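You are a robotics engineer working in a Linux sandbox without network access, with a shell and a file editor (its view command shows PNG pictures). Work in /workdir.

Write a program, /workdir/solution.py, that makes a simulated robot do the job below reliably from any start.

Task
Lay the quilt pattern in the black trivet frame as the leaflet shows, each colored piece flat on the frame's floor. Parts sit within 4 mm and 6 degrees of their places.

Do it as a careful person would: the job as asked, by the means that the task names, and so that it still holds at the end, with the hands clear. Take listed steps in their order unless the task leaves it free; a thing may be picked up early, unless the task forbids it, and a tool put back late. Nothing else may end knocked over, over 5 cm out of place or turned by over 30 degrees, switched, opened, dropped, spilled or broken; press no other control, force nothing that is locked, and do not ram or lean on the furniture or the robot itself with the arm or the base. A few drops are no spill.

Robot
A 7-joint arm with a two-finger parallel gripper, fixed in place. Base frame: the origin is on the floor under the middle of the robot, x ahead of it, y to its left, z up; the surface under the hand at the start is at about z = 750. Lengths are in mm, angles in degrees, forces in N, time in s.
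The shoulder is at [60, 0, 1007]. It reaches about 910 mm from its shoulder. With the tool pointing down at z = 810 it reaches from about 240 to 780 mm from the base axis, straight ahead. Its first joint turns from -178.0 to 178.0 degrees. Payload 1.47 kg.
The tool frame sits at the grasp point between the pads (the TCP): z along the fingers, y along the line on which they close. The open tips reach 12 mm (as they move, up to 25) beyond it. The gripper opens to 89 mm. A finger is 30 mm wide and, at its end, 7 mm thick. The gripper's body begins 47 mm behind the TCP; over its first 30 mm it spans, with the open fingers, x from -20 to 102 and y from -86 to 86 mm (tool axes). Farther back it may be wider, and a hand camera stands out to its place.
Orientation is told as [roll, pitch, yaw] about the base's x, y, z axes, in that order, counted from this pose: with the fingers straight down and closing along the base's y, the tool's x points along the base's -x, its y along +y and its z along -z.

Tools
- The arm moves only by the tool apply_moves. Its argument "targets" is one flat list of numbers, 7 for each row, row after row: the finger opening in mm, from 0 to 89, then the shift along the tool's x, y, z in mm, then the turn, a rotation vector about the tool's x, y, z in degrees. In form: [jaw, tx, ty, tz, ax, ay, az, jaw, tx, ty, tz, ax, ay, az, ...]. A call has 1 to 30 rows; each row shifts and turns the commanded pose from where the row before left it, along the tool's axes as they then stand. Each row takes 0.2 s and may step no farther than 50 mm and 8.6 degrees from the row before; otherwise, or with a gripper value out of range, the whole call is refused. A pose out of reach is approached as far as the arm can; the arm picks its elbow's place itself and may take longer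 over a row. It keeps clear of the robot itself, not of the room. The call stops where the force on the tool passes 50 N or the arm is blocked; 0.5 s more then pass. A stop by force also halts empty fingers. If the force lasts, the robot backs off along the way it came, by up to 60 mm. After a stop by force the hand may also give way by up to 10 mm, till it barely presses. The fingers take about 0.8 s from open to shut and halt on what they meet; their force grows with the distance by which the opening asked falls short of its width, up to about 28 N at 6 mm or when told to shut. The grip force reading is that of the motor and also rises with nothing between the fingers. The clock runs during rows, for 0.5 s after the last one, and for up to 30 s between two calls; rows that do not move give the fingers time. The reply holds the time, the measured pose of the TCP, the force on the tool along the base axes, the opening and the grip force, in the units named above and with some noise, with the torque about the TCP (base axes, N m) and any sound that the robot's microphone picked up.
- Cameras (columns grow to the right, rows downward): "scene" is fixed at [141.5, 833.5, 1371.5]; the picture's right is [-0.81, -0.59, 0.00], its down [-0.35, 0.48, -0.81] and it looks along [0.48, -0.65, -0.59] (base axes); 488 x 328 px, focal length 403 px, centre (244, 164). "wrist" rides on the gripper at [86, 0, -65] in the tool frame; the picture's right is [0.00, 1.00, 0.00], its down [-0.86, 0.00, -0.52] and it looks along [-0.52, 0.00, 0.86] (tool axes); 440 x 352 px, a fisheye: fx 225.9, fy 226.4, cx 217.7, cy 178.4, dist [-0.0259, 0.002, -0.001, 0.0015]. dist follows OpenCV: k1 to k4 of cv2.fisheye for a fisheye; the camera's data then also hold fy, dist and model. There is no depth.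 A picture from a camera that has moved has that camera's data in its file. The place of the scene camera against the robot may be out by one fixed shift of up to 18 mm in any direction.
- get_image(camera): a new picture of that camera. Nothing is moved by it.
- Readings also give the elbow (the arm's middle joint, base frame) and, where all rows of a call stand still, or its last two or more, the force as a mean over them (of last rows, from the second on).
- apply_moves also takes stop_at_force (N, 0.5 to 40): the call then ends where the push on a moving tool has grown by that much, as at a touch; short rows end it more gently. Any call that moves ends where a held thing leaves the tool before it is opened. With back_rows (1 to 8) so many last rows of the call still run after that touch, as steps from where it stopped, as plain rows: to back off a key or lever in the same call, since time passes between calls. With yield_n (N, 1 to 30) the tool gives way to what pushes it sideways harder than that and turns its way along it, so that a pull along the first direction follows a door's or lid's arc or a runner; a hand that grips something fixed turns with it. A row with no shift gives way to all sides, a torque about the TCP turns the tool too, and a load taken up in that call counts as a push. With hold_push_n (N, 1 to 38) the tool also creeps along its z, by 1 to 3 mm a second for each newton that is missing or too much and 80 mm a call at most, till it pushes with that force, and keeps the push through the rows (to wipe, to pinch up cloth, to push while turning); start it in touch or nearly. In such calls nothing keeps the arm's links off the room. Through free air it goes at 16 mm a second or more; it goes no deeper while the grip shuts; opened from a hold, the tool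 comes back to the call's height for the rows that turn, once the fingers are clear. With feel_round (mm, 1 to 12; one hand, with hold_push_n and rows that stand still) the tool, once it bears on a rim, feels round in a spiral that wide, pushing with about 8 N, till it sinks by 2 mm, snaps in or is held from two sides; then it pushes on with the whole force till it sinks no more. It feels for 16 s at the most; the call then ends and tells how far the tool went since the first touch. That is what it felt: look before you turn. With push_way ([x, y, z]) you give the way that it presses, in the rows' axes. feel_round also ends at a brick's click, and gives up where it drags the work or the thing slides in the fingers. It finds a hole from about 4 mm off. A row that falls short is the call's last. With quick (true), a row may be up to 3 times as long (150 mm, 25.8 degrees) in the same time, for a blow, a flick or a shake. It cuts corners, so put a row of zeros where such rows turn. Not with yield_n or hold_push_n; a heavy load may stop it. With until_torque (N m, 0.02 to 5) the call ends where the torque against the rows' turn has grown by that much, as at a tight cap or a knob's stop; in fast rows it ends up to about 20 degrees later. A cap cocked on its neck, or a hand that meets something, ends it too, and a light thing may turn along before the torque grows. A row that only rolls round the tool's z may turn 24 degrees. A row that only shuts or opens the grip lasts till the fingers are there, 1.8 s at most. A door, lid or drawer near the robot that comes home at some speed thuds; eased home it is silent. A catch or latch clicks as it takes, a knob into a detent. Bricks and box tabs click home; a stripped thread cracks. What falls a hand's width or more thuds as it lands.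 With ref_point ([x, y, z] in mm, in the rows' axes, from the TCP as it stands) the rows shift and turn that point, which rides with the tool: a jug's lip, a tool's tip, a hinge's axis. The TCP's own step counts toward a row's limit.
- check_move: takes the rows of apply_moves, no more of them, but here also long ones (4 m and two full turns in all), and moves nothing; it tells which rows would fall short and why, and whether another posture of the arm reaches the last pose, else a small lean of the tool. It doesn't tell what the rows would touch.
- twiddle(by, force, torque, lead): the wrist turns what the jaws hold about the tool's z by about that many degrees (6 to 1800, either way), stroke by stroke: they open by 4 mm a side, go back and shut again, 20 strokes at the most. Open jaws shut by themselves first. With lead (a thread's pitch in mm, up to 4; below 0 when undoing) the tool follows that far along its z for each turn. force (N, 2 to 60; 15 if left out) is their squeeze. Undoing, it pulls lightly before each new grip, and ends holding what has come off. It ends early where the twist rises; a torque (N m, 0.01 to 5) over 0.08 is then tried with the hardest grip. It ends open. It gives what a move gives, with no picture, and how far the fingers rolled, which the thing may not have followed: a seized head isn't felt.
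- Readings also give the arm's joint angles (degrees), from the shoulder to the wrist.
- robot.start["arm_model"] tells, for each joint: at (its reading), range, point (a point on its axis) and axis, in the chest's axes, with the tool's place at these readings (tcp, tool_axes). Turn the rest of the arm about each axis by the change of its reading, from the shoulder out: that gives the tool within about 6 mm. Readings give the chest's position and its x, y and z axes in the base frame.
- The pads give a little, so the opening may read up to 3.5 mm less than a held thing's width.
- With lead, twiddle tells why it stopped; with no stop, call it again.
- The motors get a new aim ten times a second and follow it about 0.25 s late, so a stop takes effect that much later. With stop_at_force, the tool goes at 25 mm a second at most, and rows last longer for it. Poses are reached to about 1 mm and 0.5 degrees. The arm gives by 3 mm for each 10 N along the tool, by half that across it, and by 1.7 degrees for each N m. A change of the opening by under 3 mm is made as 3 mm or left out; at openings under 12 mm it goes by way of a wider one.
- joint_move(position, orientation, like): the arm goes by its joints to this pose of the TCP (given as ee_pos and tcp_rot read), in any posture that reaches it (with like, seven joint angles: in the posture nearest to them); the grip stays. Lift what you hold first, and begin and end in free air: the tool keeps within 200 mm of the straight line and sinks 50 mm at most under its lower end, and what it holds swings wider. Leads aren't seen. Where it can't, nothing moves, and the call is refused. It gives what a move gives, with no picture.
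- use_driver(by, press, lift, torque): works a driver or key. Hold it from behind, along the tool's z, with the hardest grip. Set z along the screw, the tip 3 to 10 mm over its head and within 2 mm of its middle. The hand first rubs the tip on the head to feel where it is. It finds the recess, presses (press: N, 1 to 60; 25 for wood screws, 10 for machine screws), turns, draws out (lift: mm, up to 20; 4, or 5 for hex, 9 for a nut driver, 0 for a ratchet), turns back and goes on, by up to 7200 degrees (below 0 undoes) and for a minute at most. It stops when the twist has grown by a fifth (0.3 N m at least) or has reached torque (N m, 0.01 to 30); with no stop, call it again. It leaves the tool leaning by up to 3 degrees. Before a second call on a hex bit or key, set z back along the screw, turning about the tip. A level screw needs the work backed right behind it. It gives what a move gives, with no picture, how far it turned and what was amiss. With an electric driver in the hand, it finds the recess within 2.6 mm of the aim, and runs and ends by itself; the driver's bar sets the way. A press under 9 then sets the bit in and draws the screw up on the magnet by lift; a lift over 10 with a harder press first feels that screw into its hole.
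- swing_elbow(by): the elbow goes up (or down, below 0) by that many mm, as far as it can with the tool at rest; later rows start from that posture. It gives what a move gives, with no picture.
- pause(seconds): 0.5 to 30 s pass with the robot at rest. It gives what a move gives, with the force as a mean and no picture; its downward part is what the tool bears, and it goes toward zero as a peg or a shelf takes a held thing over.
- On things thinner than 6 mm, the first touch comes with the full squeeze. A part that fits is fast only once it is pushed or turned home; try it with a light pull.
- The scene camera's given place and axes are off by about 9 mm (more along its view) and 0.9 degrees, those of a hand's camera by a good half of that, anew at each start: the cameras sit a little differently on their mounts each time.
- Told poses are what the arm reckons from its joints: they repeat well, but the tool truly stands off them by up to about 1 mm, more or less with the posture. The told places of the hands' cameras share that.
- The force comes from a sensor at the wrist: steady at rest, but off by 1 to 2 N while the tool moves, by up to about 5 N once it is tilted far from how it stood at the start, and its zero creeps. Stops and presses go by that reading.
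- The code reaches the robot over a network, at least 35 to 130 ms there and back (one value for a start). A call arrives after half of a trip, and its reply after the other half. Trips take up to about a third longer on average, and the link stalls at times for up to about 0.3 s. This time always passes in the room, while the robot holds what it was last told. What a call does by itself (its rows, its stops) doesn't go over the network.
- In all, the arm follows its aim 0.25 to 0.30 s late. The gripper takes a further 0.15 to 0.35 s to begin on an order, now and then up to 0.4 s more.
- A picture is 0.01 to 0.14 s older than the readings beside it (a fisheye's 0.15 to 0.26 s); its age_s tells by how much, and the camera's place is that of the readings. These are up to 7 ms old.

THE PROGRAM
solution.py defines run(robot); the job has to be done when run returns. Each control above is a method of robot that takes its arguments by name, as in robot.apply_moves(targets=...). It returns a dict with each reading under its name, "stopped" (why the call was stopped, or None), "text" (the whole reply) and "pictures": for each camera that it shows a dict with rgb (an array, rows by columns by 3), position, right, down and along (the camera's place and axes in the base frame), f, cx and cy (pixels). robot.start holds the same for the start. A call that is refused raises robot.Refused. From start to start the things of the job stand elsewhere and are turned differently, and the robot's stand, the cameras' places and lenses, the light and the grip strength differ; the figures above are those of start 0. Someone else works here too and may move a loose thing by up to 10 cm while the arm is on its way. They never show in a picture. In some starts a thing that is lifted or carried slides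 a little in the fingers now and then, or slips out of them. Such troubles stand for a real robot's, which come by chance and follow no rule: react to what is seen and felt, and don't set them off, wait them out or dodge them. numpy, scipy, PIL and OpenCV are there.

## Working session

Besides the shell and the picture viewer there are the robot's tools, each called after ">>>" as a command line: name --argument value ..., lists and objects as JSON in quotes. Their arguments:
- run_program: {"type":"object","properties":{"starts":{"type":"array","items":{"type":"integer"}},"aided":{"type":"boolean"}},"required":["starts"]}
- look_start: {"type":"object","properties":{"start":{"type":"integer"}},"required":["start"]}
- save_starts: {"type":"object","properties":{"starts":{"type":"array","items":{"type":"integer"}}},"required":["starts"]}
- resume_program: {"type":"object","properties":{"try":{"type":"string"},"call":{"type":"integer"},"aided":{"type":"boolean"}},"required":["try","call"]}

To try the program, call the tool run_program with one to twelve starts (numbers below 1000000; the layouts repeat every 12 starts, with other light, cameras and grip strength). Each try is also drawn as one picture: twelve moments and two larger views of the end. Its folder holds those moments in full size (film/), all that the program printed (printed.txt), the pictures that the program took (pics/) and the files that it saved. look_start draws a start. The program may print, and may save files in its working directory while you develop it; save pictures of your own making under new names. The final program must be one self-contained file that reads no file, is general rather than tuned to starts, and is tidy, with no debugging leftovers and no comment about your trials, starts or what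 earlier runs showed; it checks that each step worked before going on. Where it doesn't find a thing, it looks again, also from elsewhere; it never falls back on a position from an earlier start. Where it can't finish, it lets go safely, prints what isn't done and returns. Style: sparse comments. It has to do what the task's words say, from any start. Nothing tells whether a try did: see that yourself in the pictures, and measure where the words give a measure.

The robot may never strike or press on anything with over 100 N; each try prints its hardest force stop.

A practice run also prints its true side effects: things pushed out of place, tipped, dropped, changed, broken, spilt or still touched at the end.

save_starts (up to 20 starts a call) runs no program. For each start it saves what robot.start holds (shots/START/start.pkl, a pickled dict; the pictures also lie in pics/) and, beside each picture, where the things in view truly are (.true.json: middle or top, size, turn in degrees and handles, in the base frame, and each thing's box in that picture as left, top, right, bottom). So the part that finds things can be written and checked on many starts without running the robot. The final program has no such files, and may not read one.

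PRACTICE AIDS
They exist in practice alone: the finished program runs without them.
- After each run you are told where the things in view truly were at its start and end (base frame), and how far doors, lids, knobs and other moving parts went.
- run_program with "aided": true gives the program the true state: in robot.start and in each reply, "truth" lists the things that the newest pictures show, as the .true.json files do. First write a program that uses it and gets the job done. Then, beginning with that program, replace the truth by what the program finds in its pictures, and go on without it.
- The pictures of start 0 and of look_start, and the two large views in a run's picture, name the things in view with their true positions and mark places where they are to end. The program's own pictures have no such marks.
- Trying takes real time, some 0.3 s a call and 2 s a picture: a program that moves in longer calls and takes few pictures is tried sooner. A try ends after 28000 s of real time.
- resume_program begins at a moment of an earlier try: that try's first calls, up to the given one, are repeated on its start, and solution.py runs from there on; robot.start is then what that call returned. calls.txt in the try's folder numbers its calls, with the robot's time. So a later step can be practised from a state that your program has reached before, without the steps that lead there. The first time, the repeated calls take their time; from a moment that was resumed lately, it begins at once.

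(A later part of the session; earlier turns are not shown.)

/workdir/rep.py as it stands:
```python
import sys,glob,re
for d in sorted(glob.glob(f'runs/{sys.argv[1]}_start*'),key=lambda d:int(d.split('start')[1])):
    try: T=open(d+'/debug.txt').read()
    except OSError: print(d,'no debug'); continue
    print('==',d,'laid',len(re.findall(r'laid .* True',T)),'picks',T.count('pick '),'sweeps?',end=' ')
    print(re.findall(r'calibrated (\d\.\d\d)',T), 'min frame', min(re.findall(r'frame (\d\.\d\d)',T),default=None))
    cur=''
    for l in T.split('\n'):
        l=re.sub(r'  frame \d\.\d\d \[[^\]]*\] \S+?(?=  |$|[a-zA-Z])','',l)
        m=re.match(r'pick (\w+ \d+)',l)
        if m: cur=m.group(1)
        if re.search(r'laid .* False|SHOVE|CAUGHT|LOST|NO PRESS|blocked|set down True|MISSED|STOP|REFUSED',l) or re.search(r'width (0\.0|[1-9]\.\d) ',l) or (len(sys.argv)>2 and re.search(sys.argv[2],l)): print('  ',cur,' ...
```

View /workdir/v/a.png

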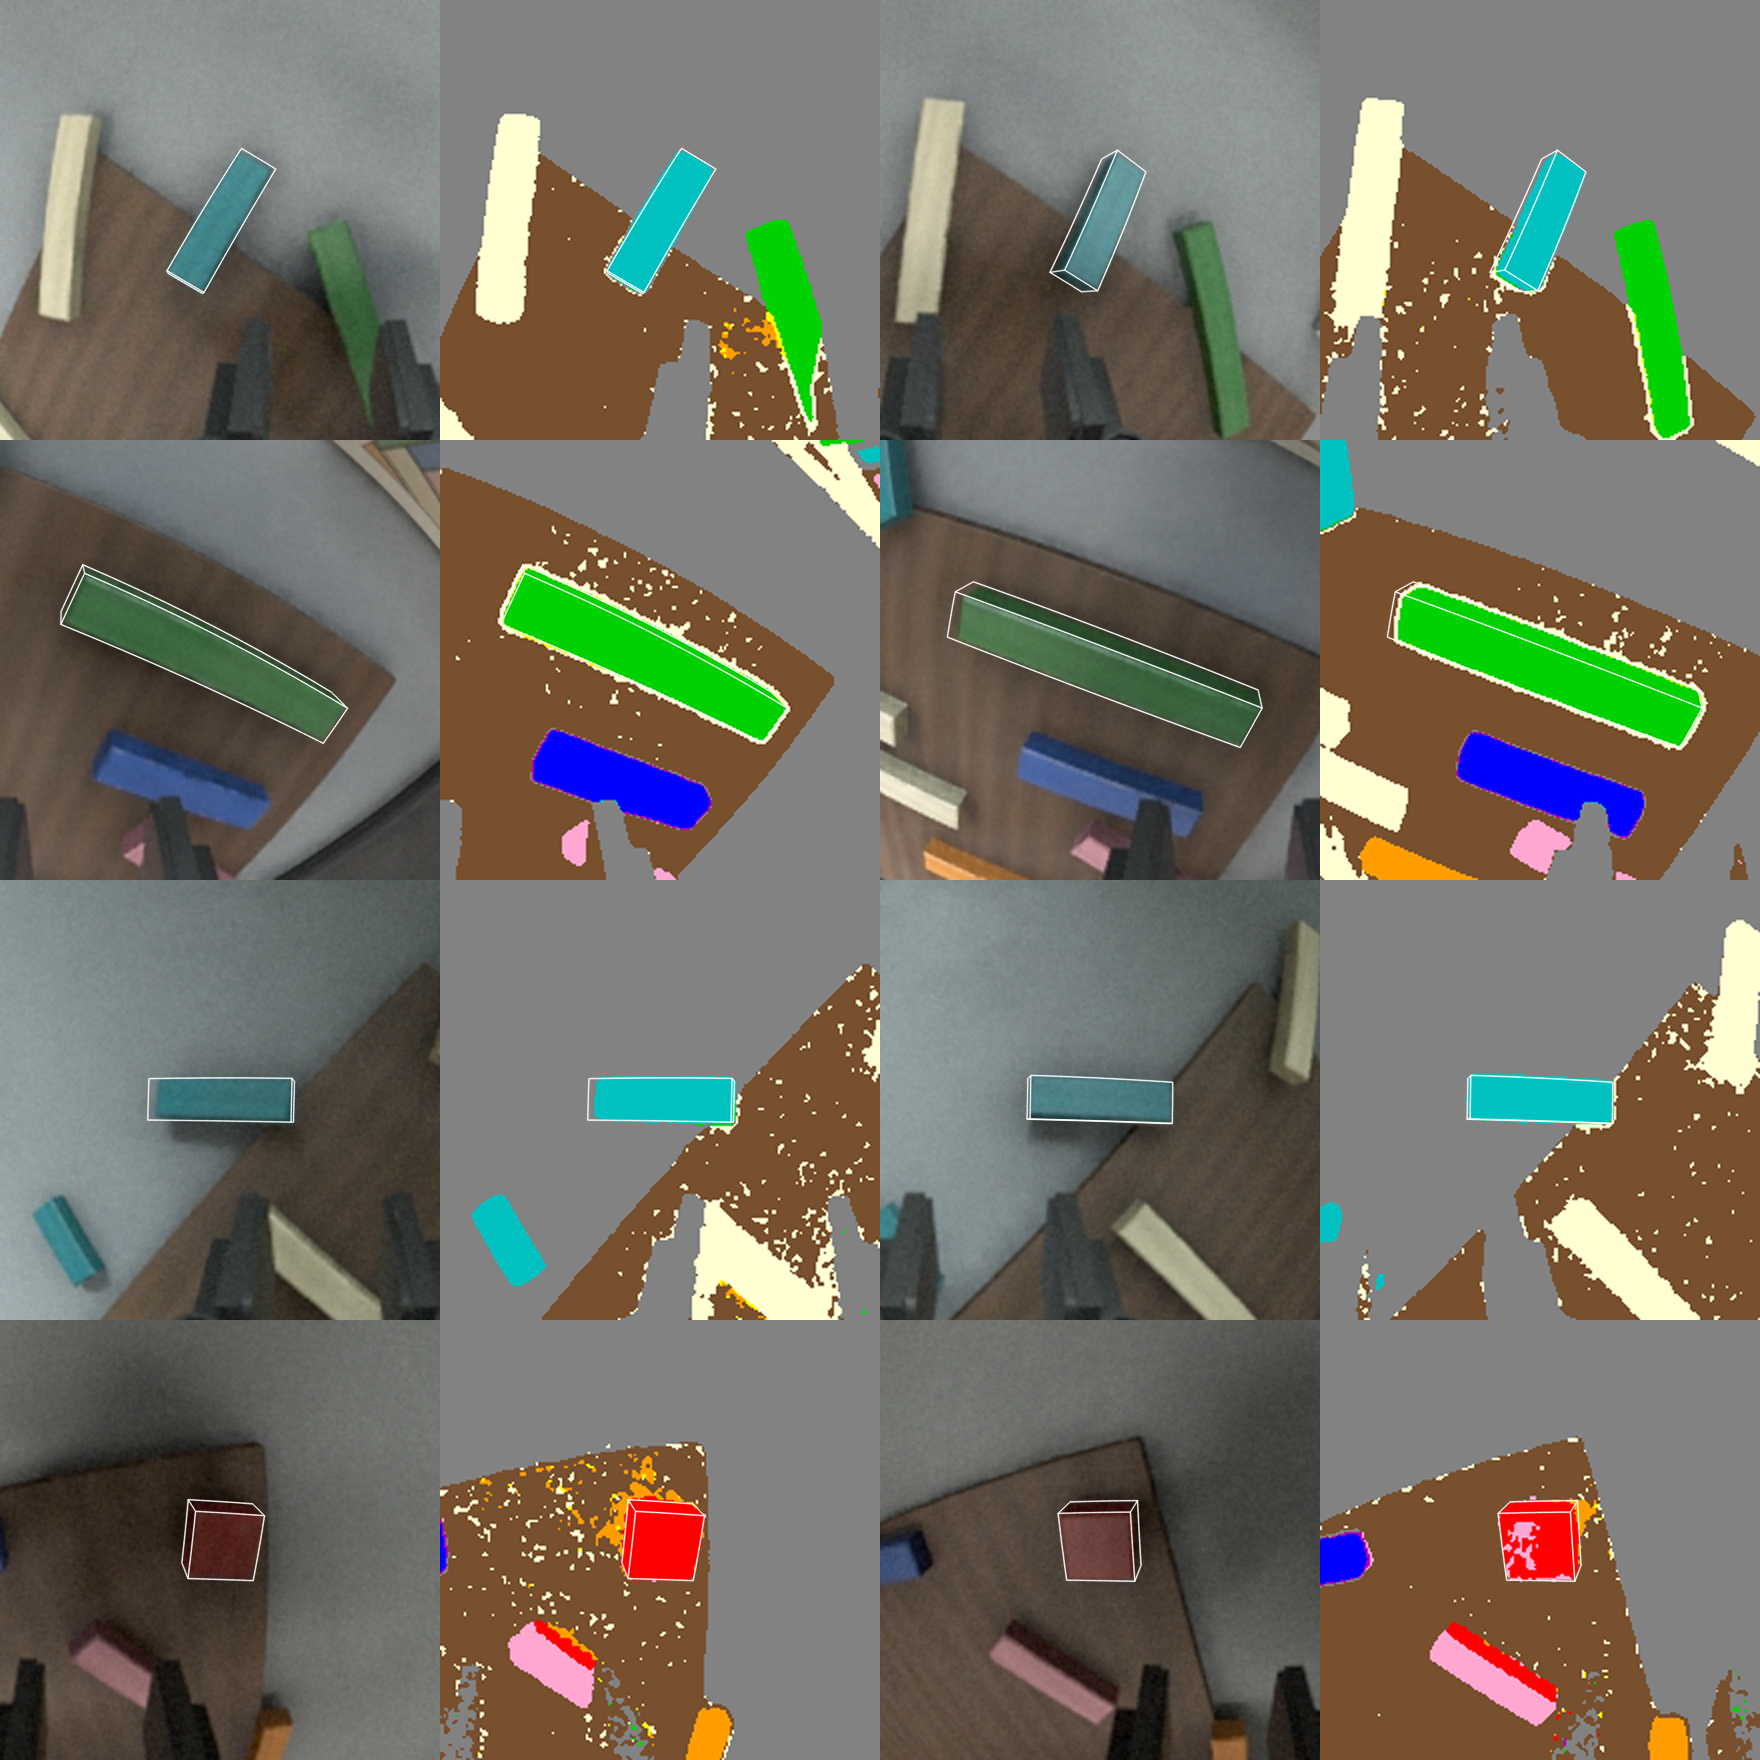

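>>> run_program --starts '[30,42,44,57,61,64,77,78,83,84,43,67]'

```text
start 30: the program ran to its end; ended at 1498 s after 1170 calls; force stops 0; side effects: none; picture: runs/032_start30/film.png
truly, at the start (base frame, mm): trivet frame middle [512.0, 107.0, 756.0], turned -16.0 degrees; square inlay block middle [696.0, -264.0, 764.0], turned -13.0 degrees; short inlay log middle [467.0, 256.0, 759.0], turned -94.0 degrees; long inlay log middle [455.0, -168.0, 758.0], turned 82.0 degrees; short inlay log middle [472.0, 537.0, 756.0], turned 139.0 degrees; long inlay log middle [732.0, 438.0, 763.0], turned 6.0 degrees; short inlay log middle [643.0, -225.0, 764.0], turned 37.0 degrees; long inlay log middle [601.0, 311.0, 764.0], turned -90.0 degrees; short inlay log middle [650.0, 319.0, 764.0], turned -90.0 degrees; long inlay log middle [714.0, -146.0, 764.0], turned -96.0 degrees; short inlay log middle [696.0, 497.0, 764.0], turned -153.0 degrees; long inlay log middle [572.0, 461.0, 764.0], turned 76.0 degrees; short inlay log middle [723.0, 361.0, 764.0], turned -127.0 degrees; long inlay log middle [686.0, -34.0, 764.0], turned -49.0 degrees; short inlay log middle [553.0, 308.0, 764.0], turned -89.0 degrees; long inlay log middle [529.0, -284.0, 764.0], turned -6.0 degrees
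truly, at the end (base frame, mm): trivet frame middle [512.0, 107.0, 756.0], turned -16.0 degrees; square inlay block middle [511.0, 108.0, 762.0], turned 74.0 degrees; short inlay log middle [507.0, 87.0, 762.0], turned 164.0 degrees; long inlay log middle [490.0, 106.0, 762.0], turned -106.0 degrees; short inlay log middle [511.0, 129.0, 762.0], turned -16.0 degrees; long inlay log middle [532.0, 100.0, 762.0], turned 74.0 degrees; short inlay log middle [502.0, 72.0, 762.0], turned -16.0 degrees; long inlay log middle [475.0, 110.0, 762.0], turned -106.0 degrees; short inlay log middle [515.0, 144.0, 762.0], turned 164.0 degrees; long inlay log middle [547.0, 97.0, 762.0], turned 74.0 degrees; short inlay log middle [497.0, 57.0, 762.0], turned 164.0 degrees; long inlay log middle [460.0, 114.0, 762.0], turned 74.0 degrees; short inlay log middle [519.0, 160.0, 762.0], turned 164.0 degrees; long inlay log middle [562.0, 92.0, 762.0], turned 74.0 degrees; short inlay log middle [493.0, 41.0, 762.0], turned 164.0 degrees; long inlay log middle [444.0, 118.0, 762.0], turned 74.0 degrees
The quilt is laid.

start 42: the program ran to its end; ended at 1349 s after 1069 calls; force stops 0; side effects: none; picture: runs/032_start42/film.png
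truly, at the start (base frame, mm): trivet frame middle [512.0, 107.0, 756.0], turned -16.0 degrees; square inlay block middle [696.0, -264.0, 764.0], turned -13.0 degrees; short inlay log middle [467.0, 256.0, 759.0], turned -94.0 degrees; long inlay log middle [455.0, -168.0, 758.0], turned 82.0 degrees; short inlay log middle [472.0, 537.0, 756.0], turned 139.0 degrees; long inlay log middle [732.0, 438.0, 763.0], turned 6.0 degrees; short inlay log middle [643.0, -225.0, 764.0], turned 37.0 degrees; long inlay log middle [601.0, 311.0, 764.0], turned -90.0 degrees; short inlay log middle [650.0, 319.0, 764.0], turned -90.0 degrees; long inlay log middle [714.0, -146.0, 764.0], turned -96.0 degrees; short inlay log middle [696.0, 497.0, 764.0], turned -153.0 degrees; long inlay log middle [572.0, 461.0, 764.0], turned 76.0 degrees; short inlay log middle [723.0, 361.0, 764.0], turned -127.0 degrees; long inlay log middle [686.0, -34.0, 764.0], turned -49.0 degrees; short inlay log middle [553.0, 308.0, 764.0], turned -89.0 degrees; long inlay log middle [529.0, -284.0, 764.0], turned -6.0 degrees
truly, at the end (base frame, mm): trivet frame middle [512.0, 107.0, 756.0], turned -16.0 degrees; square inlay block middle [512.0, 106.0, 762.0], turned -17.0 degrees; short inlay log middle [507.0, 87.0, 762.0], turned 164.0 degrees; long inlay log middle [490.0, 106.0, 762.0], turned -106.0 degrees; short inlay log middle [511.0, 128.0, 762.0], turned -16.0 degrees; long inlay log middle [532.0, 101.0, 762.0], turned 74.0 degrees; short inlay log middle [502.0, 72.0, 762.0], turned -16.0 degrees; long inlay log middle [475.0, 110.0, 762.0], turned -106.0 degrees; short inlay log middle [515.0, 144.0, 762.0], turned 164.0 degrees; long inlay log middle [547.0, 96.0, 762.0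], turned 74.0 degrees; short inlay log middle [497.0, 57.0, 762.0], turned -16.0 degrees; long inlay log middle [459.0, 114.0, 762.0], turned 74.0 degrees; short inlay log middle [518.0, 159.0, 762.0], turned -16.0 degrees; long inlay log middle [563.0, 93.0, 762.0], turned 74.0 degrees; short inlay log middle [494.0, 41.0, 762.0], turned 164.0 degrees; long inlay log middle [444.0, 119.0, 762.0], turned 74.0 degrees
The quilt is laid.

start 44: the program ran to its end; ended at 1293 s after 1060 calls; force stops 0; side effects: none; picture: runs/032_start44/film.png
truly, at the start (base frame, mm): trivet frame middle [634.0, 70.0, 756.0], turned 158.0 degrees; square inlay block middle [651.0, -355.0, 756.0], turned 4.0 degrees; short inlay log middle [515.0, 270.0, 764.0], turned -13.0 degrees; long inlay log middle [631.0, -121.0, 764.0], turned -152.0 degrees; short inlay log middle [638.0, 488.0, 756.0], turned 2.0 degrees; long inlay log middle [744.0, 393.0, 761.0], turned -146.0 degrees; short inlay log middle [499.0, -348.0, 756.0], turned 173.0 degrees; long inlay log middle [605.0, 239.0, 764.0], turned -109.0 degrees; short inlay log middle [650.0, 269.0, 764.0], turned -90.0 degrees; long inlay log middle [696.0, -194.0, 764.0], turned -90.0 degrees; short inlay log middle [637.0, 409.0, 764.0], turned 89.0 degrees; long inlay log middle [601.0, 383.0, 764.0], turned -90.0 degrees; short inlay log middle [699.0, 285.0, 764.0], turned -90.0 degrees; long inlay log middle [729.0, -311.0, 764.0], turned -83.0 degrees; short inlay log middle [552.0, 293.0, 764.0], turned -90.0 degrees; long inlay log middle [584.0, -232.0, 764.0], turned -90.0 degrees
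truly, at the end (base frame, mm): trivet frame middle [634.0, 70.0, 756.0], turned 158.0 degrees; square inlay block middle [635.0, 70.0, 762.0], turned 68.0 degrees; short inlay log middle [627.0, 50.0, 762.0], turned -22.0 degrees; long inlay log middle [611.0, 70.0, 762.0], turned -112.0 degrees; short inlay log middle [635.0, 92.0, 762.0], turned -22.0 degrees; long inlay log middle [653.0, 61.0, 762.0], turned -112.0 degrees; short inlay log middle [620.0, 36.0, 762.0], turned 158.0 degrees; long inlay log middle [598.0, 77.0, 762.0], turned -112.0 degrees; short inlay log middle [641.0, 107.0, 762.0], turned 158.0 degrees; long inlay log middle [667.0, 56.0, 762.0], turned 68.0 degrees; short inlay log middle [614.0, 22.0, 762.0], turned -22.0 degrees; long inlay log middle [583.0, 83.0, 762.0], turned -112.0 degrees; short inlay log middle [647.0, 122.0, 762.0], turned 158.0 degrees; long inlay log middle [682.0, 51.0, 762.0], turned -112.0 degrees; short inlay log middle [608.0, 7.0, 762.0], turned 158.0 degrees; long inlay log middle [568.0, 89.0, 762.0], turned 68.0 degrees
The quilt is laid.

start 57: the program ran to its end; ended at 1397 s after 1050 calls; force stops 0; side effects: none; picture: runs/032_start57/film.png
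truly, at the start (base frame, mm): trivet frame middle [622.0, 83.0, 756.0], turned -170.0 degrees; square inlay block middle [708.0, -238.0, 764.0], turned -164.0 degrees; short inlay log middle [517.0, 235.0, 763.0], turned -53.0 degrees; long inlay log middle [655.0, -142.0, 764.0], turned -19.0 degrees; short inlay log middle [545.0, 332.0, 764.0], turned -25.0 degrees; long inlay log middle [617.0, 483.0, 761.0], turned 109.0 degrees; short inlay log middle [539.0, -178.0, 764.0], turned -103.0 degrees; long inlay log middle [648.0, 266.0, 764.0], turned -94.0 degrees; short inlay log middle [693.0, 283.0, 764.0], turned 91.0 degrees; long inlay log middle [699.0, -286.0, 764.0], turned 12.0 degrees; short inlay log middle [524.0, 380.0, 764.0], turned 6.0 degrees; long inlay log middle [655.0, 387.0, 764.0], turned -94.0 degrees; short inlay log middle [747.0, 283.0, 764.0], turned -94.0 degrees; long inlay log middle [761.0, -114.0, 764.0], turned 97.0 degrees; short inlay log middle [601.0, 300.0, 764.0], turned -94.0 degrees; long inlay log middle [567.0, -349.0, 762.0], turned -166.0 degrees
truly, at the end (base frame, mm): trivet frame middle [622.0, 83.0, 756.0], turned -170.0 degrees; square inlay block middle [621.0, 83.0, 762.0], turned -171.0 degrees; short inlay log middle [626.0, 63.0, 762.0], turned 10.0 degrees; long inlay log middle [603.0, 71.0, 762.0], turned -80.0 degrees; short inlay log middle [611.0, 103.0, 762.0], turned 10.0 degrees; long inlay log middle [643.0, 86.0, 762.0], turned -80.0 degrees; short inlay log middle [628.0, 47.0, 762.0], turned 10.0 degrees; long inlay log middle [587.0, 70.0, 762.0], turned 100.0 degrees; short inlay log middle [608.0, 118.0, 762.0], turned 10.0 degrees; long inlay log middle [658.0, 89.0, 762.0],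 turned -80.0 degrees; short inlay log middle [631.0, 31.0, 762.0], turned 10.0 degrees; long inlay log middle [572.0, 67.0, 762.0], turned 100.0 degrees; short inlay log middle [605.0, 133.0, 762.0], turned 10.0 degrees; long inlay log middle [674.0, 92.0, 762.0], turned 100.0 degrees; short inlay log middle [634.0, 16.0, 762.0], turned -170.0 degrees; long inlay log middle [556.0, 63.0, 762.0], turned 100.0 degrees
The quilt is laid.

start 61: the program ran to its end; ended at 1359 s after 1081 calls; force stops 0; side effects: none; picture: runs/032_start61/film.png
truly, at the start (base frame, mm): trivet frame middle [481.0, 102.0, 756.0], turned -150.0 degrees; square inlay block middle [632.0, -130.0, 764.0], turned -157.0 degrees; short inlay log middle [504.0, 274.0, 764.0], turned -90.0 degrees; long inlay log middle [461.0, -85.0, 758.0], turned 81.0 degrees; short inlay log middle [531.0, 523.0, 756.0], turned 175.0 degrees; long inlay log middle [706.0, 461.0, 764.0], turned 86.0 degrees; short inlay log middle [548.0, -303.0, 761.0], turned -133.0 degrees; long inlay log middle [602.0, 299.0, 764.0], turned -90.0 degrees; short inlay log middle [655.0, 247.0, 764.0], turned -107.0 degrees; long inlay log middle [705.0, -185.0, 764.0], turned -161.0 degrees; short inlay log middle [650.0, 421.0, 764.0], turned -90.0 degrees; long inlay log middle [590.0, 420.0, 764.0], turned -89.0 degrees; short inlay log middle [700.0, 323.0, 764.0], turned -90.0 degrees; long inlay log middle [660.0, -40.0, 764.0], turned -132.0 degrees; short inlay log middle [553.0, 330.0, 764.0], turned -90.0 degrees; long inlay log middle [589.0, -189.0, 764.0], turned -90.0 degrees
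truly, at the end (base frame, mm): trivet frame middle [481.0, 102.0, 756.0], turned -150.0 degrees; square inlay block middle [482.0, 102.0, 762.0], turned -61.0 degrees; short inlay log middle [492.0, 84.0, 762.0], turned -150.0 degrees; long inlay log middle [467.0, 85.0, 762.0], turned 120.0 degrees; short inlay log middle [464.0, 117.0, 762.0], turned 30.0 degrees; long inlay log middle [500.0, 111.0, 762.0], turned -60.0 degrees; short inlay log middle [499.0, 70.0, 762.0], turned -150.0 degrees; long inlay log middle [453.0, 77.0, 762.0], turned 120.0 degrees; short inlay log middle [456.0, 130.0, 762.0], turned -150.0 degrees; long inlay log middle [513.0, 119.0, 762.0], turned 120.0 degrees; short inlay log middle [507.0, 56.0, 762.0], turned -150.0 degrees; long inlay log middle [439.0, 69.0, 762.0], turned 120.0 degrees; short inlay log middle [448.0, 144.0, 762.0], turned -150.0 degrees; long inlay log middle [526.0, 128.0, 762.0], turned 120.0 degrees; short inlay log middle [515.0, 43.0, 762.0], turned -150.0 degrees; long inlay log middle [426.0, 62.0, 762.0], turned -60.0 degrees
The quilt is laid.

start 64: the program ran to its end; ended at 1417 s after 1078 calls; force stops 0; side effects: none; picture: runs/032_start64/film.png
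truly, at the start (base frame, mm): trivet frame middle [622.0, 114.0, 756.0], turned -83.0 degrees; square inlay block middle [517.0, -296.0, 764.0], turned -12.0 degrees; short inlay log middle [489.0, 271.0, 764.0], turned -82.0 degrees; long inlay log middle [465.0, -125.0, 762.0], turned 66.0 degrees; short inlay log middle [655.0, 528.0, 761.0], turned -57.0 degrees; long inlay log middle [693.0, 469.0, 763.0], turned 24.0 degrees; short inlay log middle [663.0, -280.0, 764.0], turned -41.0 degrees; long inlay log middle [648.0, 238.0, 758.0], turned -178.0 degrees; short inlay log middle [642.0, 338.0, 764.0], turned -77.0 degrees; long inlay log middle [711.0, -184.0, 764.0], turned -44.0 degrees; short inlay log middle [523.0, 538.0, 756.0], turned 33.0 degrees; long inlay log middle [565.0, 429.0, 764.0], turned -82.0 degrees; short inlay log middle [676.0, 346.0, 764.0], turned -82.0 degrees; long inlay log middle [650.0, -59.0, 764.0], turned 132.0 degrees; short inlay log middle [529.0, 333.0, 764.0], turned -82.0 degrees; long inlay log middle [583.0, -213.0, 764.0], turned -82.0 degrees
truly, at the end (base frame, mm): trivet frame middle [622.0, 114.0, 756.0], turned -83.0 degrees; square inlay block middle [622.0, 113.0, 762.0], turned 7.0 degrees; short inlay log middle [624.0, 93.0, 762.0], turned -173.0 degrees; long inlay log middle [602.0, 105.0, 762.0], turned 97.0 degrees; short inlay log middle [612.0, 134.0, 762.0], turned -173.0 degrees; long inlay log middle [642.0, 115.0, 762.0], turned 97.0 degrees; short inlay log middle [625.0, 77.0, 762.0], turned 7.0 degrees; long inlay log middle [586.0, 102.0, 762.0], turned -83.0 degrees; short inlay log middle [610.0, 149.0, 762.0], turned -173.0 degrees; long inlay log middle [658.0, 117.0, 762.0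], turned 97.0 degrees; short inlay log middle [628.0, 62.0, 762.0], turned 7.0 degrees; long inlay log middle [571.0, 99.0, 762.0], turned -83.0 degrees; short inlay log middle [608.0, 165.0, 762.0], turned -173.0 degrees; long inlay log middle [674.0, 119.0, 762.0], turned -83.0 degrees; short inlay log middle [629.0, 46.0, 762.0], turned -173.0 degrees; long inlay log middle [555.0, 98.0, 762.0], turned 97.0 degrees
The quilt is laid.

start 77: the program ran to its end; ended at 1396 s after 1089 calls; force stops 0; side effects: none; picture: runs/032_start77/film.png
truly, at the start (base frame, mm): trivet frame middle [487.0, 68.0, 756.0], turned 71.0 degrees; square inlay block middle [584.0, -325.0, 764.0], turned 2.0 degrees; short inlay log middle [503.0, 237.0, 764.0], turned -90.0 degrees; long inlay log middle [730.0, -137.0, 764.0], turned -10.0 degrees; short inlay log middle [470.0, 473.0, 758.0], turned -168.0 degrees; long inlay log middle [699.0, 399.0, 764.0], turned -90.0 degrees; short inlay log middle [660.0, -308.0, 764.0], turned -165.0 degrees; long inlay log middle [612.0, 269.0, 764.0], turned 104.0 degrees; short inlay log middle [699.0, 212.0, 764.0], turned 1.0 degrees; long inlay log middle [690.0, -204.0, 764.0], turned -90.0 degrees; short inlay log middle [650.0, 383.0, 764.0], turned -90.0 degrees; long inlay log middle [648.0, 477.0, 759.0], turned -15.0 degrees; short inlay log middle [721.0, 312.0, 764.0], turned 50.0 degrees; long inlay log middle [658.0, -80.0, 764.0], turned -174.0 degrees; short inlay log middle [552.0, 293.0, 764.0], turned -90.0 degrees; long inlay log middle [594.0, -224.0, 764.0], turned -100.0 degrees
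truly, at the end (base frame, mm): trivet frame middle [487.0, 68.0, 756.0], turned 71.0 degrees; square inlay block middle [488.0, 68.0, 762.0], turned -19.0 degrees; short inlay log middle [481.0, 48.0, 762.0], turned 161.0 degrees; long inlay log middle [464.0, 68.0, 762.0], turned 71.0 degrees; short inlay log middle [485.0, 90.0, 762.0], turned -19.0 degrees; long inlay log middle [506.0, 61.0, 762.0], turned -109.0 degrees; short inlay log middle [475.0, 33.0, 762.0], turned 161.0 degrees; long inlay log middle [450.0, 73.0, 762.0], turned 71.0 degrees; short inlay log middle [492.0, 105.0, 762.0], turned -19.0 degrees; long inlay log middle [521.0, 56.0, 762.0], turned 71.0 degrees; short inlay log middle [470.0, 18.0, 762.0], turned 161.0 degrees; long inlay log middle [435.0, 78.0, 762.0], turned 71.0 degrees; short inlay log middle [496.0, 120.0, 762.0], turned -19.0 degrees; long inlay log middle [536.0, 51.0, 762.0], turned -109.0 degrees; short inlay log middle [465.0, 4.0, 762.0], turned 161.0 degrees; long inlay log middle [419.0, 82.0, 762.0], turned 71.0 degrees
The quilt is laid.

start 78: the program ran to its end; ended at 1339 s after 1081 calls; force stops 0; side effects: none; picture: runs/032_start78/film.png
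truly, at the start (base frame, mm): trivet frame middle [512.0, 107.0, 756.0], turned -16.0 degrees; square inlay block middle [696.0, -264.0, 764.0], turned -13.0 degrees; short inlay log middle [467.0, 256.0, 759.0], turned -94.0 degrees; long inlay log middle [455.0, -168.0, 758.0], turned 82.0 degrees; short inlay log middle [472.0, 537.0, 756.0], turned 139.0 degrees; long inlay log middle [732.0, 438.0, 763.0], turned 6.0 degrees; short inlay log middle [643.0, -225.0, 764.0], turned 37.0 degrees; long inlay log middle [601.0, 311.0, 764.0], turned -90.0 degrees; short inlay log middle [650.0, 319.0, 764.0], turned -90.0 degrees; long inlay log middle [714.0, -146.0, 764.0], turned -96.0 degrees; short inlay log middle [696.0, 497.0, 764.0], turned -153.0 degrees; long inlay log middle [572.0, 461.0, 764.0], turned 76.0 degrees; short inlay log middle [723.0, 361.0, 764.0], turned -127.0 degrees; long inlay log middle [686.0, -34.0, 764.0], turned -49.0 degrees; short inlay log middle [553.0, 308.0, 764.0], turned -89.0 degrees; long inlay log middle [529.0, -284.0, 764.0], turned -6.0 degrees
truly, at the end (base frame, mm): trivet frame middle [512.0, 107.0, 756.0], turned -16.0 degrees; square inlay block middle [513.0, 107.0, 762.0], turned -16.0 degrees; short inlay log middle [506.0, 87.0, 762.0], turned 164.0 degrees; long inlay log middle [490.0, 106.0, 762.0], turned -106.0 degrees; short inlay log middle [511.0, 129.0, 762.0], turned -16.0 degrees; long inlay log middle [532.0, 101.0, 762.0], turned 74.0 degrees; short inlay log middle [502.0, 72.0, 762.0], turned -16.0 degrees; long inlay log middle [475.0, 110.0, 762.0], turned -106.0 degrees; short inlay log middle [514.0, 144.0, 762.0], turned 164.0 degrees; long inlay log middle [547.0, 97.0, 762.0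], turned 74.0 degrees; short inlay log middle [497.0, 57.0, 762.0], turned -16.0 degrees; long inlay log middle [460.0, 114.0, 762.0], turned 74.0 degrees; short inlay log middle [519.0, 160.0, 762.0], turned -16.0 degrees; long inlay log middle [562.0, 93.0, 762.0], turned 74.0 degrees; short inlay log middle [493.0, 41.0, 762.0], turned 164.0 degrees; long inlay log middle [444.0, 118.0, 762.0], turned 74.0 degrees
The quilt is laid.

start 83: the program ran to its end; ended at 1295 s after 1037 calls; force stops 0; side effects: none; picture: runs/032_start83/film.png
truly, at the start (base frame, mm): trivet frame middle [508.0, 98.0, 756.0], turned 75.0 degrees; square inlay block middle [496.0, -166.0, 764.0], turned -78.0 degrees; short inlay log middle [625.0, 248.0, 762.0], turned -72.0 degrees; long inlay log middle [583.0, -97.0, 764.0], turned 160.0 degrees; short inlay log middle [526.0, 541.0, 756.0], turned 75.0 degrees; long inlay log middle [627.0, 524.0, 761.0], turned -49.0 degrees; short inlay log middle [590.0, -240.0, 764.0], turned -41.0 degrees; long inlay log middle [601.0, 311.0, 764.0], turned -90.0 degrees; short inlay log middle [650.0, 319.0, 764.0], turned -90.0 degrees; long inlay log middle [713.0, -229.0, 764.0], turned 115.0 degrees; short inlay log middle [737.0, 485.0, 763.0], turned -159.0 degrees; long inlay log middle [601.0, 433.0, 764.0], turned -90.0 degrees; short inlay log middle [701.0, 282.0, 764.0], turned 65.0 degrees; long inlay log middle [644.0, -123.0, 764.0], turned -89.0 degrees; short inlay log middle [552.0, 343.0, 764.0], turned -90.0 degrees; long inlay log middle [557.0, -290.0, 764.0], turned -1.0 degrees
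truly, at the end (base frame, mm): trivet frame middle [508.0, 98.0, 756.0], turned 75.0 degrees; square inlay block middle [509.0, 98.0, 762.0], turned -105.0 degrees; short inlay log middle [502.0, 78.0, 762.0], turned -15.0 degrees; long inlay log middle [486.0, 95.0, 762.0], turned -105.0 degrees; short inlay log middle [507.0, 120.0, 762.0], turned -15.0 degrees; long inlay log middle [528.0, 92.0, 762.0], turned -105.0 degrees; short inlay log middle [498.0, 62.0, 762.0], turned -15.0 degrees; long inlay log middle [471.0, 101.0, 762.0], turned -105.0 degrees; short inlay log middle [510.0, 136.0, 762.0], turned 165.0 degrees; long inlay log middle [544.0, 88.0, 762.0], turned -105.0 degrees; short inlay log middle [496.0, 47.0, 762.0], turned 165.0 degrees; long inlay log middle [456.0, 104.0, 762.0], turned -105.0 degrees; short inlay log middle [514.0, 151.0, 762.0], turned -15.0 degrees; long inlay log middle [559.0, 85.0, 762.0], turned 75.0 degrees; short inlay log middle [491.0, 32.0, 762.0], turned 165.0 degrees; long inlay log middle [440.0, 108.0, 762.0], turned 75.0 degrees
The quilt is laid.

start 84: the program ran to its end; ended at 1422 s after 1122 calls; force stops 0; side effects: none; picture: runs/032_start84/film.png
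truly, at the start (base frame, mm): trivet frame middle [571.0, 110.0, 756.0], turned -90.0 degrees; square inlay block middle [683.0, -289.0, 763.0], turned 66.0 degrees; short inlay log middle [526.0, 257.0, 764.0], turned 84.0 degrees; long inlay log middle [573.0, -75.0, 764.0], turned -90.0 degrees; short inlay log middle [525.0, 467.0, 764.0], turned 143.0 degrees; long inlay log middle [670.0, 438.0, 764.0], turned -5.0 degrees; short inlay log middle [483.0, -250.0, 764.0], turned 103.0 degrees; long inlay log middle [601.0, 311.0, 764.0], turned -90.0 degrees; short inlay log middle [652.0, 245.0, 763.0], turned 82.0 degrees; long inlay log middle [704.0, -207.0, 764.0], turned 81.0 degrees; short inlay log middle [746.0, 379.0, 756.0], turned -103.0 degrees; long inlay log middle [684.0, 504.0, 764.0], turned -137.0 degrees; short inlay log middle [699.0, 335.0, 764.0], turned -90.0 degrees; long inlay log middle [632.0, -49.0, 764.0], turned 74.0 degrees; short inlay log middle [552.0, 343.0, 764.0], turned -90.0 degrees; long inlay log middle [565.0, -257.0, 764.0], turned -79.0 degrees
truly, at the end (base frame, mm): trivet frame middle [571.0, 110.0, 756.0], turned -90.0 degrees; square inlay block middle [571.0, 109.0, 762.0], turned -89.0 degrees; short inlay log middle [572.0, 89.0, 762.0], turned 0.0 degrees; long inlay log middle [550.0, 103.0, 762.0], turned 90.0 degrees; short inlay log middle [564.0, 131.0, 762.0], turned 180.0 degrees; long inlay log middle [592.0, 109.0, 762.0], turned -90.0 degrees; short inlay log middle [571.0, 73.0, 762.0], turned 180.0 degrees; long inlay log middle [534.0, 103.0, 762.0], turned -90.0 degrees; short inlay log middle [564.0, 147.0, 762.0], turned 0.0 degrees; long inlay log middle [608.0, 109.0, 762.0],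 turned -90.0 degrees; short inlay log middle [570.0, 58.0, 762.0], turned 180.0 degrees; long inlay log middle [519.0, 103.0, 762.0], turned -90.0 degrees; short inlay log middle [564.0, 162.0, 762.0], turned 180.0 degrees; long inlay log middle [623.0, 109.0, 762.0], turned 90.0 degrees; short inlay log middle [571.0, 42.0, 762.0], turned 180.0 degrees; long inlay log middle [503.0, 102.0, 762.0], turned 90.0 degrees
The quilt is laid.

start 43: the program ran to its end; ended at 1428 s after 1143 calls; force stops 0; side effects: none; picture: runs/032_start43/film.png
truly, at the start (base frame, mm): trivet frame middle [607.0, 124.0, 756.0], turned -179.0 degrees; square inlay block middle [688.0, -301.0, 761.0], turned -119.0 degrees; short inlay log middle [547.0, 267.0, 764.0], turned -171.0 degrees; long inlay log middle [538.0, -103.0, 764.0], turned -168.0 degrees; short inlay log middle [574.0, 431.0, 764.0], turned 170.0 degrees; long inlay log middle [756.0, 470.0, 756.0], turned 103.0 degrees; short inlay log middle [623.0, -271.0, 764.0], turned 126.0 degrees; long inlay log middle [630.0, 358.0, 764.0], turned -170.0 degrees; short inlay log middle [677.0, 232.0, 758.0], turned 180.0 degrees; long inlay log middle [689.0, -179.0, 764.0], turned 66.0 degrees; short inlay log middle [650.0, 433.0, 764.0], turned -90.0 degrees; long inlay log middle [731.0, 543.0, 756.0], turned -15.0 degrees; short inlay log middle [699.0, 335.0, 764.0], turned -90.0 degrees; long inlay log middle [484.0, -63.0, 764.0], turned 91.0 degrees; short inlay log middle [520.0, 349.0, 764.0], turned 167.0 degrees; long inlay log middle [512.0, -180.0, 764.0], turned 172.0 degrees
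truly, at the end (base frame, mm): trivet frame middle [607.0, 124.0, 756.0], turned -179.0 degrees; square inlay block middle [608.0, 124.0, 762.0], turned 90.0 degrees; short inlay log middle [607.0, 103.0, 762.0], turned -179.0 degrees; long inlay log middle [586.0, 116.0, 762.0], turned -89.0 degrees; short inlay log middle [599.0, 145.0, 762.0], turned -179.0 degrees; long inlay log middle [628.0, 124.0, 762.0], turned 91.0 degrees; short inlay log middle [607.0, 87.0, 762.0], turned -179.0 degrees; long inlay log middle [570.0, 116.0, 762.0], turned -89.0 degrees; short inlay log middle [599.0, 161.0, 762.0], turned -179.0 degrees; long inlay log middle [643.0, 124.0, 762.0], turned 91.0 degrees; short inlay log middle [607.0, 72.0, 762.0], turned 1.0 degrees; long inlay log middle [555.0, 116.0, 762.0], turned 91.0 degrees; short inlay log middle [598.0, 176.0, 762.0], turned -179.0 degrees; long inlay log middle [659.0, 125.0, 762.0], turned -89.0 degrees; short inlay log middle [607.0, 56.0, 762.0], turned -179.0 degrees; long inlay log middle [539.0, 115.0, 762.0], turned -89.0 degrees
The quilt is laid.

start 67: the program ran to its end; ended at 1355 s after 1056 calls; force stops 0; side effects: none; picture: runs/032_start67/film.png
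truly, at the start (base frame, mm): trivet frame middle [607.0, 124.0, 756.0], turned -179.0 degrees; square inlay block middle [688.0, -301.0, 761.0], turned -119.0 degrees; short inlay log middle [547.0, 267.0, 764.0], turned -171.0 degrees; long inlay log middle [538.0, -103.0, 764.0], turned -168.0 degrees; short inlay log middle [574.0, 431.0, 764.0], turned 170.0 degrees; long inlay log middle [756.0, 470.0, 756.0], turned 103.0 degrees; short inlay log middle [623.0, -271.0, 764.0], turned 126.0 degrees; long inlay log middle [630.0, 358.0, 764.0], turned -170.0 degrees; short inlay log middle [677.0, 232.0, 758.0], turned 180.0 degrees; long inlay log middle [689.0, -179.0, 764.0], turned 66.0 degrees; short inlay log middle [650.0, 433.0, 764.0], turned -90.0 degrees; long inlay log middle [731.0, 543.0, 756.0], turned -15.0 degrees; short inlay log middle [699.0, 335.0, 764.0], turned -90.0 degrees; long inlay log middle [484.0, -63.0, 764.0], turned 91.0 degrees; short inlay log middle [520.0, 349.0, 764.0], turned 167.0 degrees; long inlay log middle [512.0, -180.0, 764.0], turned 172.0 degrees
truly, at the end (base frame, mm): trivet frame middle [607.0, 124.0, 756.0], turned -179.0 degrees; square inlay block middle [607.0, 124.0, 762.0], turned -89.0 degrees; short inlay log middle [607.0, 104.0, 762.0], turned -179.0 degrees; long inlay log middle [586.0, 115.0, 762.0], turned -89.0 degrees; short inlay log middle [599.0, 144.0, 762.0], turned -179.0 degrees; long inlay log middle [627.0, 123.0, 762.0], turned 91.0 degrees; short inlay log middle [607.0, 87.0, 762.0], turned -179.0 degrees; long inlay log middle [570.0, 116.0, 762.0], turned -89.0 degrees; short inlay log middle [598.0, 160.0, 762.0], turned -179.0 degrees; long inlay log middle [643.0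, 124.0, 762.0], turned 91.0 degrees; short inlay log middle [608.0, 71.0, 762.0], turned -179.0 degrees; long inlay log middle [555.0, 116.0, 762.0], turned 91.0 degrees; short inlay log middle [598.0, 176.0, 762.0], turned -179.0 degrees; long inlay log middle [659.0, 125.0, 762.0], turned -89.0 degrees; short inlay log middle [608.0, 56.0, 762.0], turned -179.0 degrees; long inlay log middle [539.0, 115.0, 762.0], turned -89.0 degrees
The quilt is laid.
```

```bash
cd /workdir && cp -r src src_v9 && python3 rep.py 032 && ls runs/032_start30 runs/032_start30/film
```

```text
== runs/032_start30 laid 17 picks 22 sweeps? ['0.78'] min frame 0.72
   green 104 | set down True [329. 299. 779.] [-1.3 -0.6  2.7] [0.1, 0.1, -0.2] [32.9, 8.0, 14.7, 143.1, -4.1, 29.3, 3.1]
   yellow 40 | set down True [357. -42. 779.] [ 0.7 -0.4 -0.5] [-0.1, -0.7, 0.9] [29.7, 12.0, -11.8, 146.1, -45.0, 59.6, 66.4]
== runs/032_start42 laid 17 picks 22 sweeps? ['0.80'] min frame 0.74
   yellow 40 | set down True [358. -43. 778.] [ 0.4  0.4 -0.4] [-2.3, 0.5, -1.7] [34.8, 12.5, -16.6, 146.0, -44.2, 59.1, 65.5]
== runs/032_start43 laid 17 picks 26 sweeps? ['0.91'] min frame 0.72
   purple 136 | LOST at [ 490. -265.  826.] 160.8
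   purple 136 | set down True [332. -79. 779.] [ 0.5  0.3 -1.2] [0.0, -0.5, 1.0] [-55.9, 10.2, 12.4, 148.9, 44.6, 59.7, -67.9]
   cream 88 | LOST at [650. 403. 826.] 586.2
   blue 72 | set down True [398. 173. 778.] [ 0.1  0.3 -0.4] [0.3, 0.3, 0.0] [66.1, 21.5, -17.7, 132.8, -43.9, 58.6, 58.6]
== runs/032_start44 laid 17 picks 21 sweeps? ['0.83'] min frame 0.56
   purple 152 | LOST at [466. 427. 825.] 108.1
   green 120 | laid green 120 mm piece False score 1.62 along -0.0 across -0.9 twist -0.1 open -0.7 top 1.4 t 408.3
== runs/032_start57 laid 17 picks 21 sweeps? ['0.87'] min frame 0.74
== runs/032_start61 laid 17 picks 21 sweeps? ['0.74'] min frame 0.71
   green 120 | CAUGHT lowering
   yellow 40 | set down True [355. -58. 778.] [-0.4  0.5 -0.4] [-0.8, 0.8, 0.6] [42.9, 13.3, -27.5, 146.4, -41.6, 57.6, 64.3]
== runs/032_start64 laid 17 picks 23 sweeps? ['0.87'] min frame 0.69
   orange 136 | LOST at [506.  89. 832.] 233.8
   pink 72 | set down True [428.  98. 779.] [ 0.3 -0.6 -1.6] [-0.8, -0.5, 0.2] [-27.3, 22.3, 20.9, 132.6, 42.5, 58.0, -57.9]
== runs/032_start67 laid 17 picks 22 sweeps? ['0.89'] min frame 0.63
   cream 88 | set down True [380. 142. 779.] [-0.7  0.2 -0.1] [-0.6, 0.5, -0.2] [61.2, 0.4, -37.1, 153.8, 1.2, 25.9, -0.9]
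   blue 72 | set down True [399. 174. 779.] [ 0.6  0.4 -0.5] [-2.0, 0.5, 0.6] [102.2, 33.9, -53.7, 134.5, -21.9, 48.4, 42.6]
   yellow 24 | lowered [0.5 0.2 5.5] [-1.  -0.7  0.2] CAUGHT
== runs/032_start77 laid 17 picks 21 sweeps? ['0.85'] min frame 0.74
   green 104 | SHOVE cream 104 mm piece
   teal 40 | set down True [338. 269. 778.] [ 0.2  0.9 -0.3] [-0.3, 0.8, 0.8] [70.0, 7.9, -9.8, 152.5, -97.3, 40.7, 153.4]
== runs/032_start78 laid 17 picks 23 sweeps? ['0.86'] min frame 0.73
   blue 72 | width 14.1 MISSED 0.0 err [-0.1  0.  -0.1] [-0.3, 1.0, -0.3] held [ 0.1 -0.  22.5]
   yellow 40 | set down True [358. -43. 778.] [-0.3  0.3 -0.5] [-0.1, 0.2, 0.5] [25.2, 12.0, -7.2, 145.9, -45.8, 60.4, 67.0]
== runs/032_start83 laid 17 picks 21 sweeps? ['0.87'] min frame 0.72
== runs/032_start84 laid 17 picks 25 sweeps? ['0.91'] min frame 0.72
    | SHOVE purple 152 mm piece
   cream 88 | width 20.7 MISSED 0.0 err [-0.2  0.2 -0.1] [-1.0, -1.1, 2.1] held [-34.3  -0.    5.8]
   pink 56 | LOST at [545. -23. 835.] 836.6
   teal 56 | width 15.6 MISSED 16.9 err [ 0.6  0.4 -0.4] [-0.2, 0.3, 1.4] held [-12.1   0.   23.7]
runs/032_start30:
calls.txt
debug.txt
film
film.png
log.pkl
pics
printed.txt
solution.py

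runs/032_start30/film:
00_0s.png
01_38s.png
02_113s.png
03_161s.png
04_251s.png
05_348s.png
06_533s.png
07_733s.png
08_904s.png
09_1058s.png
10_1310s.png
11_1498s.png
```

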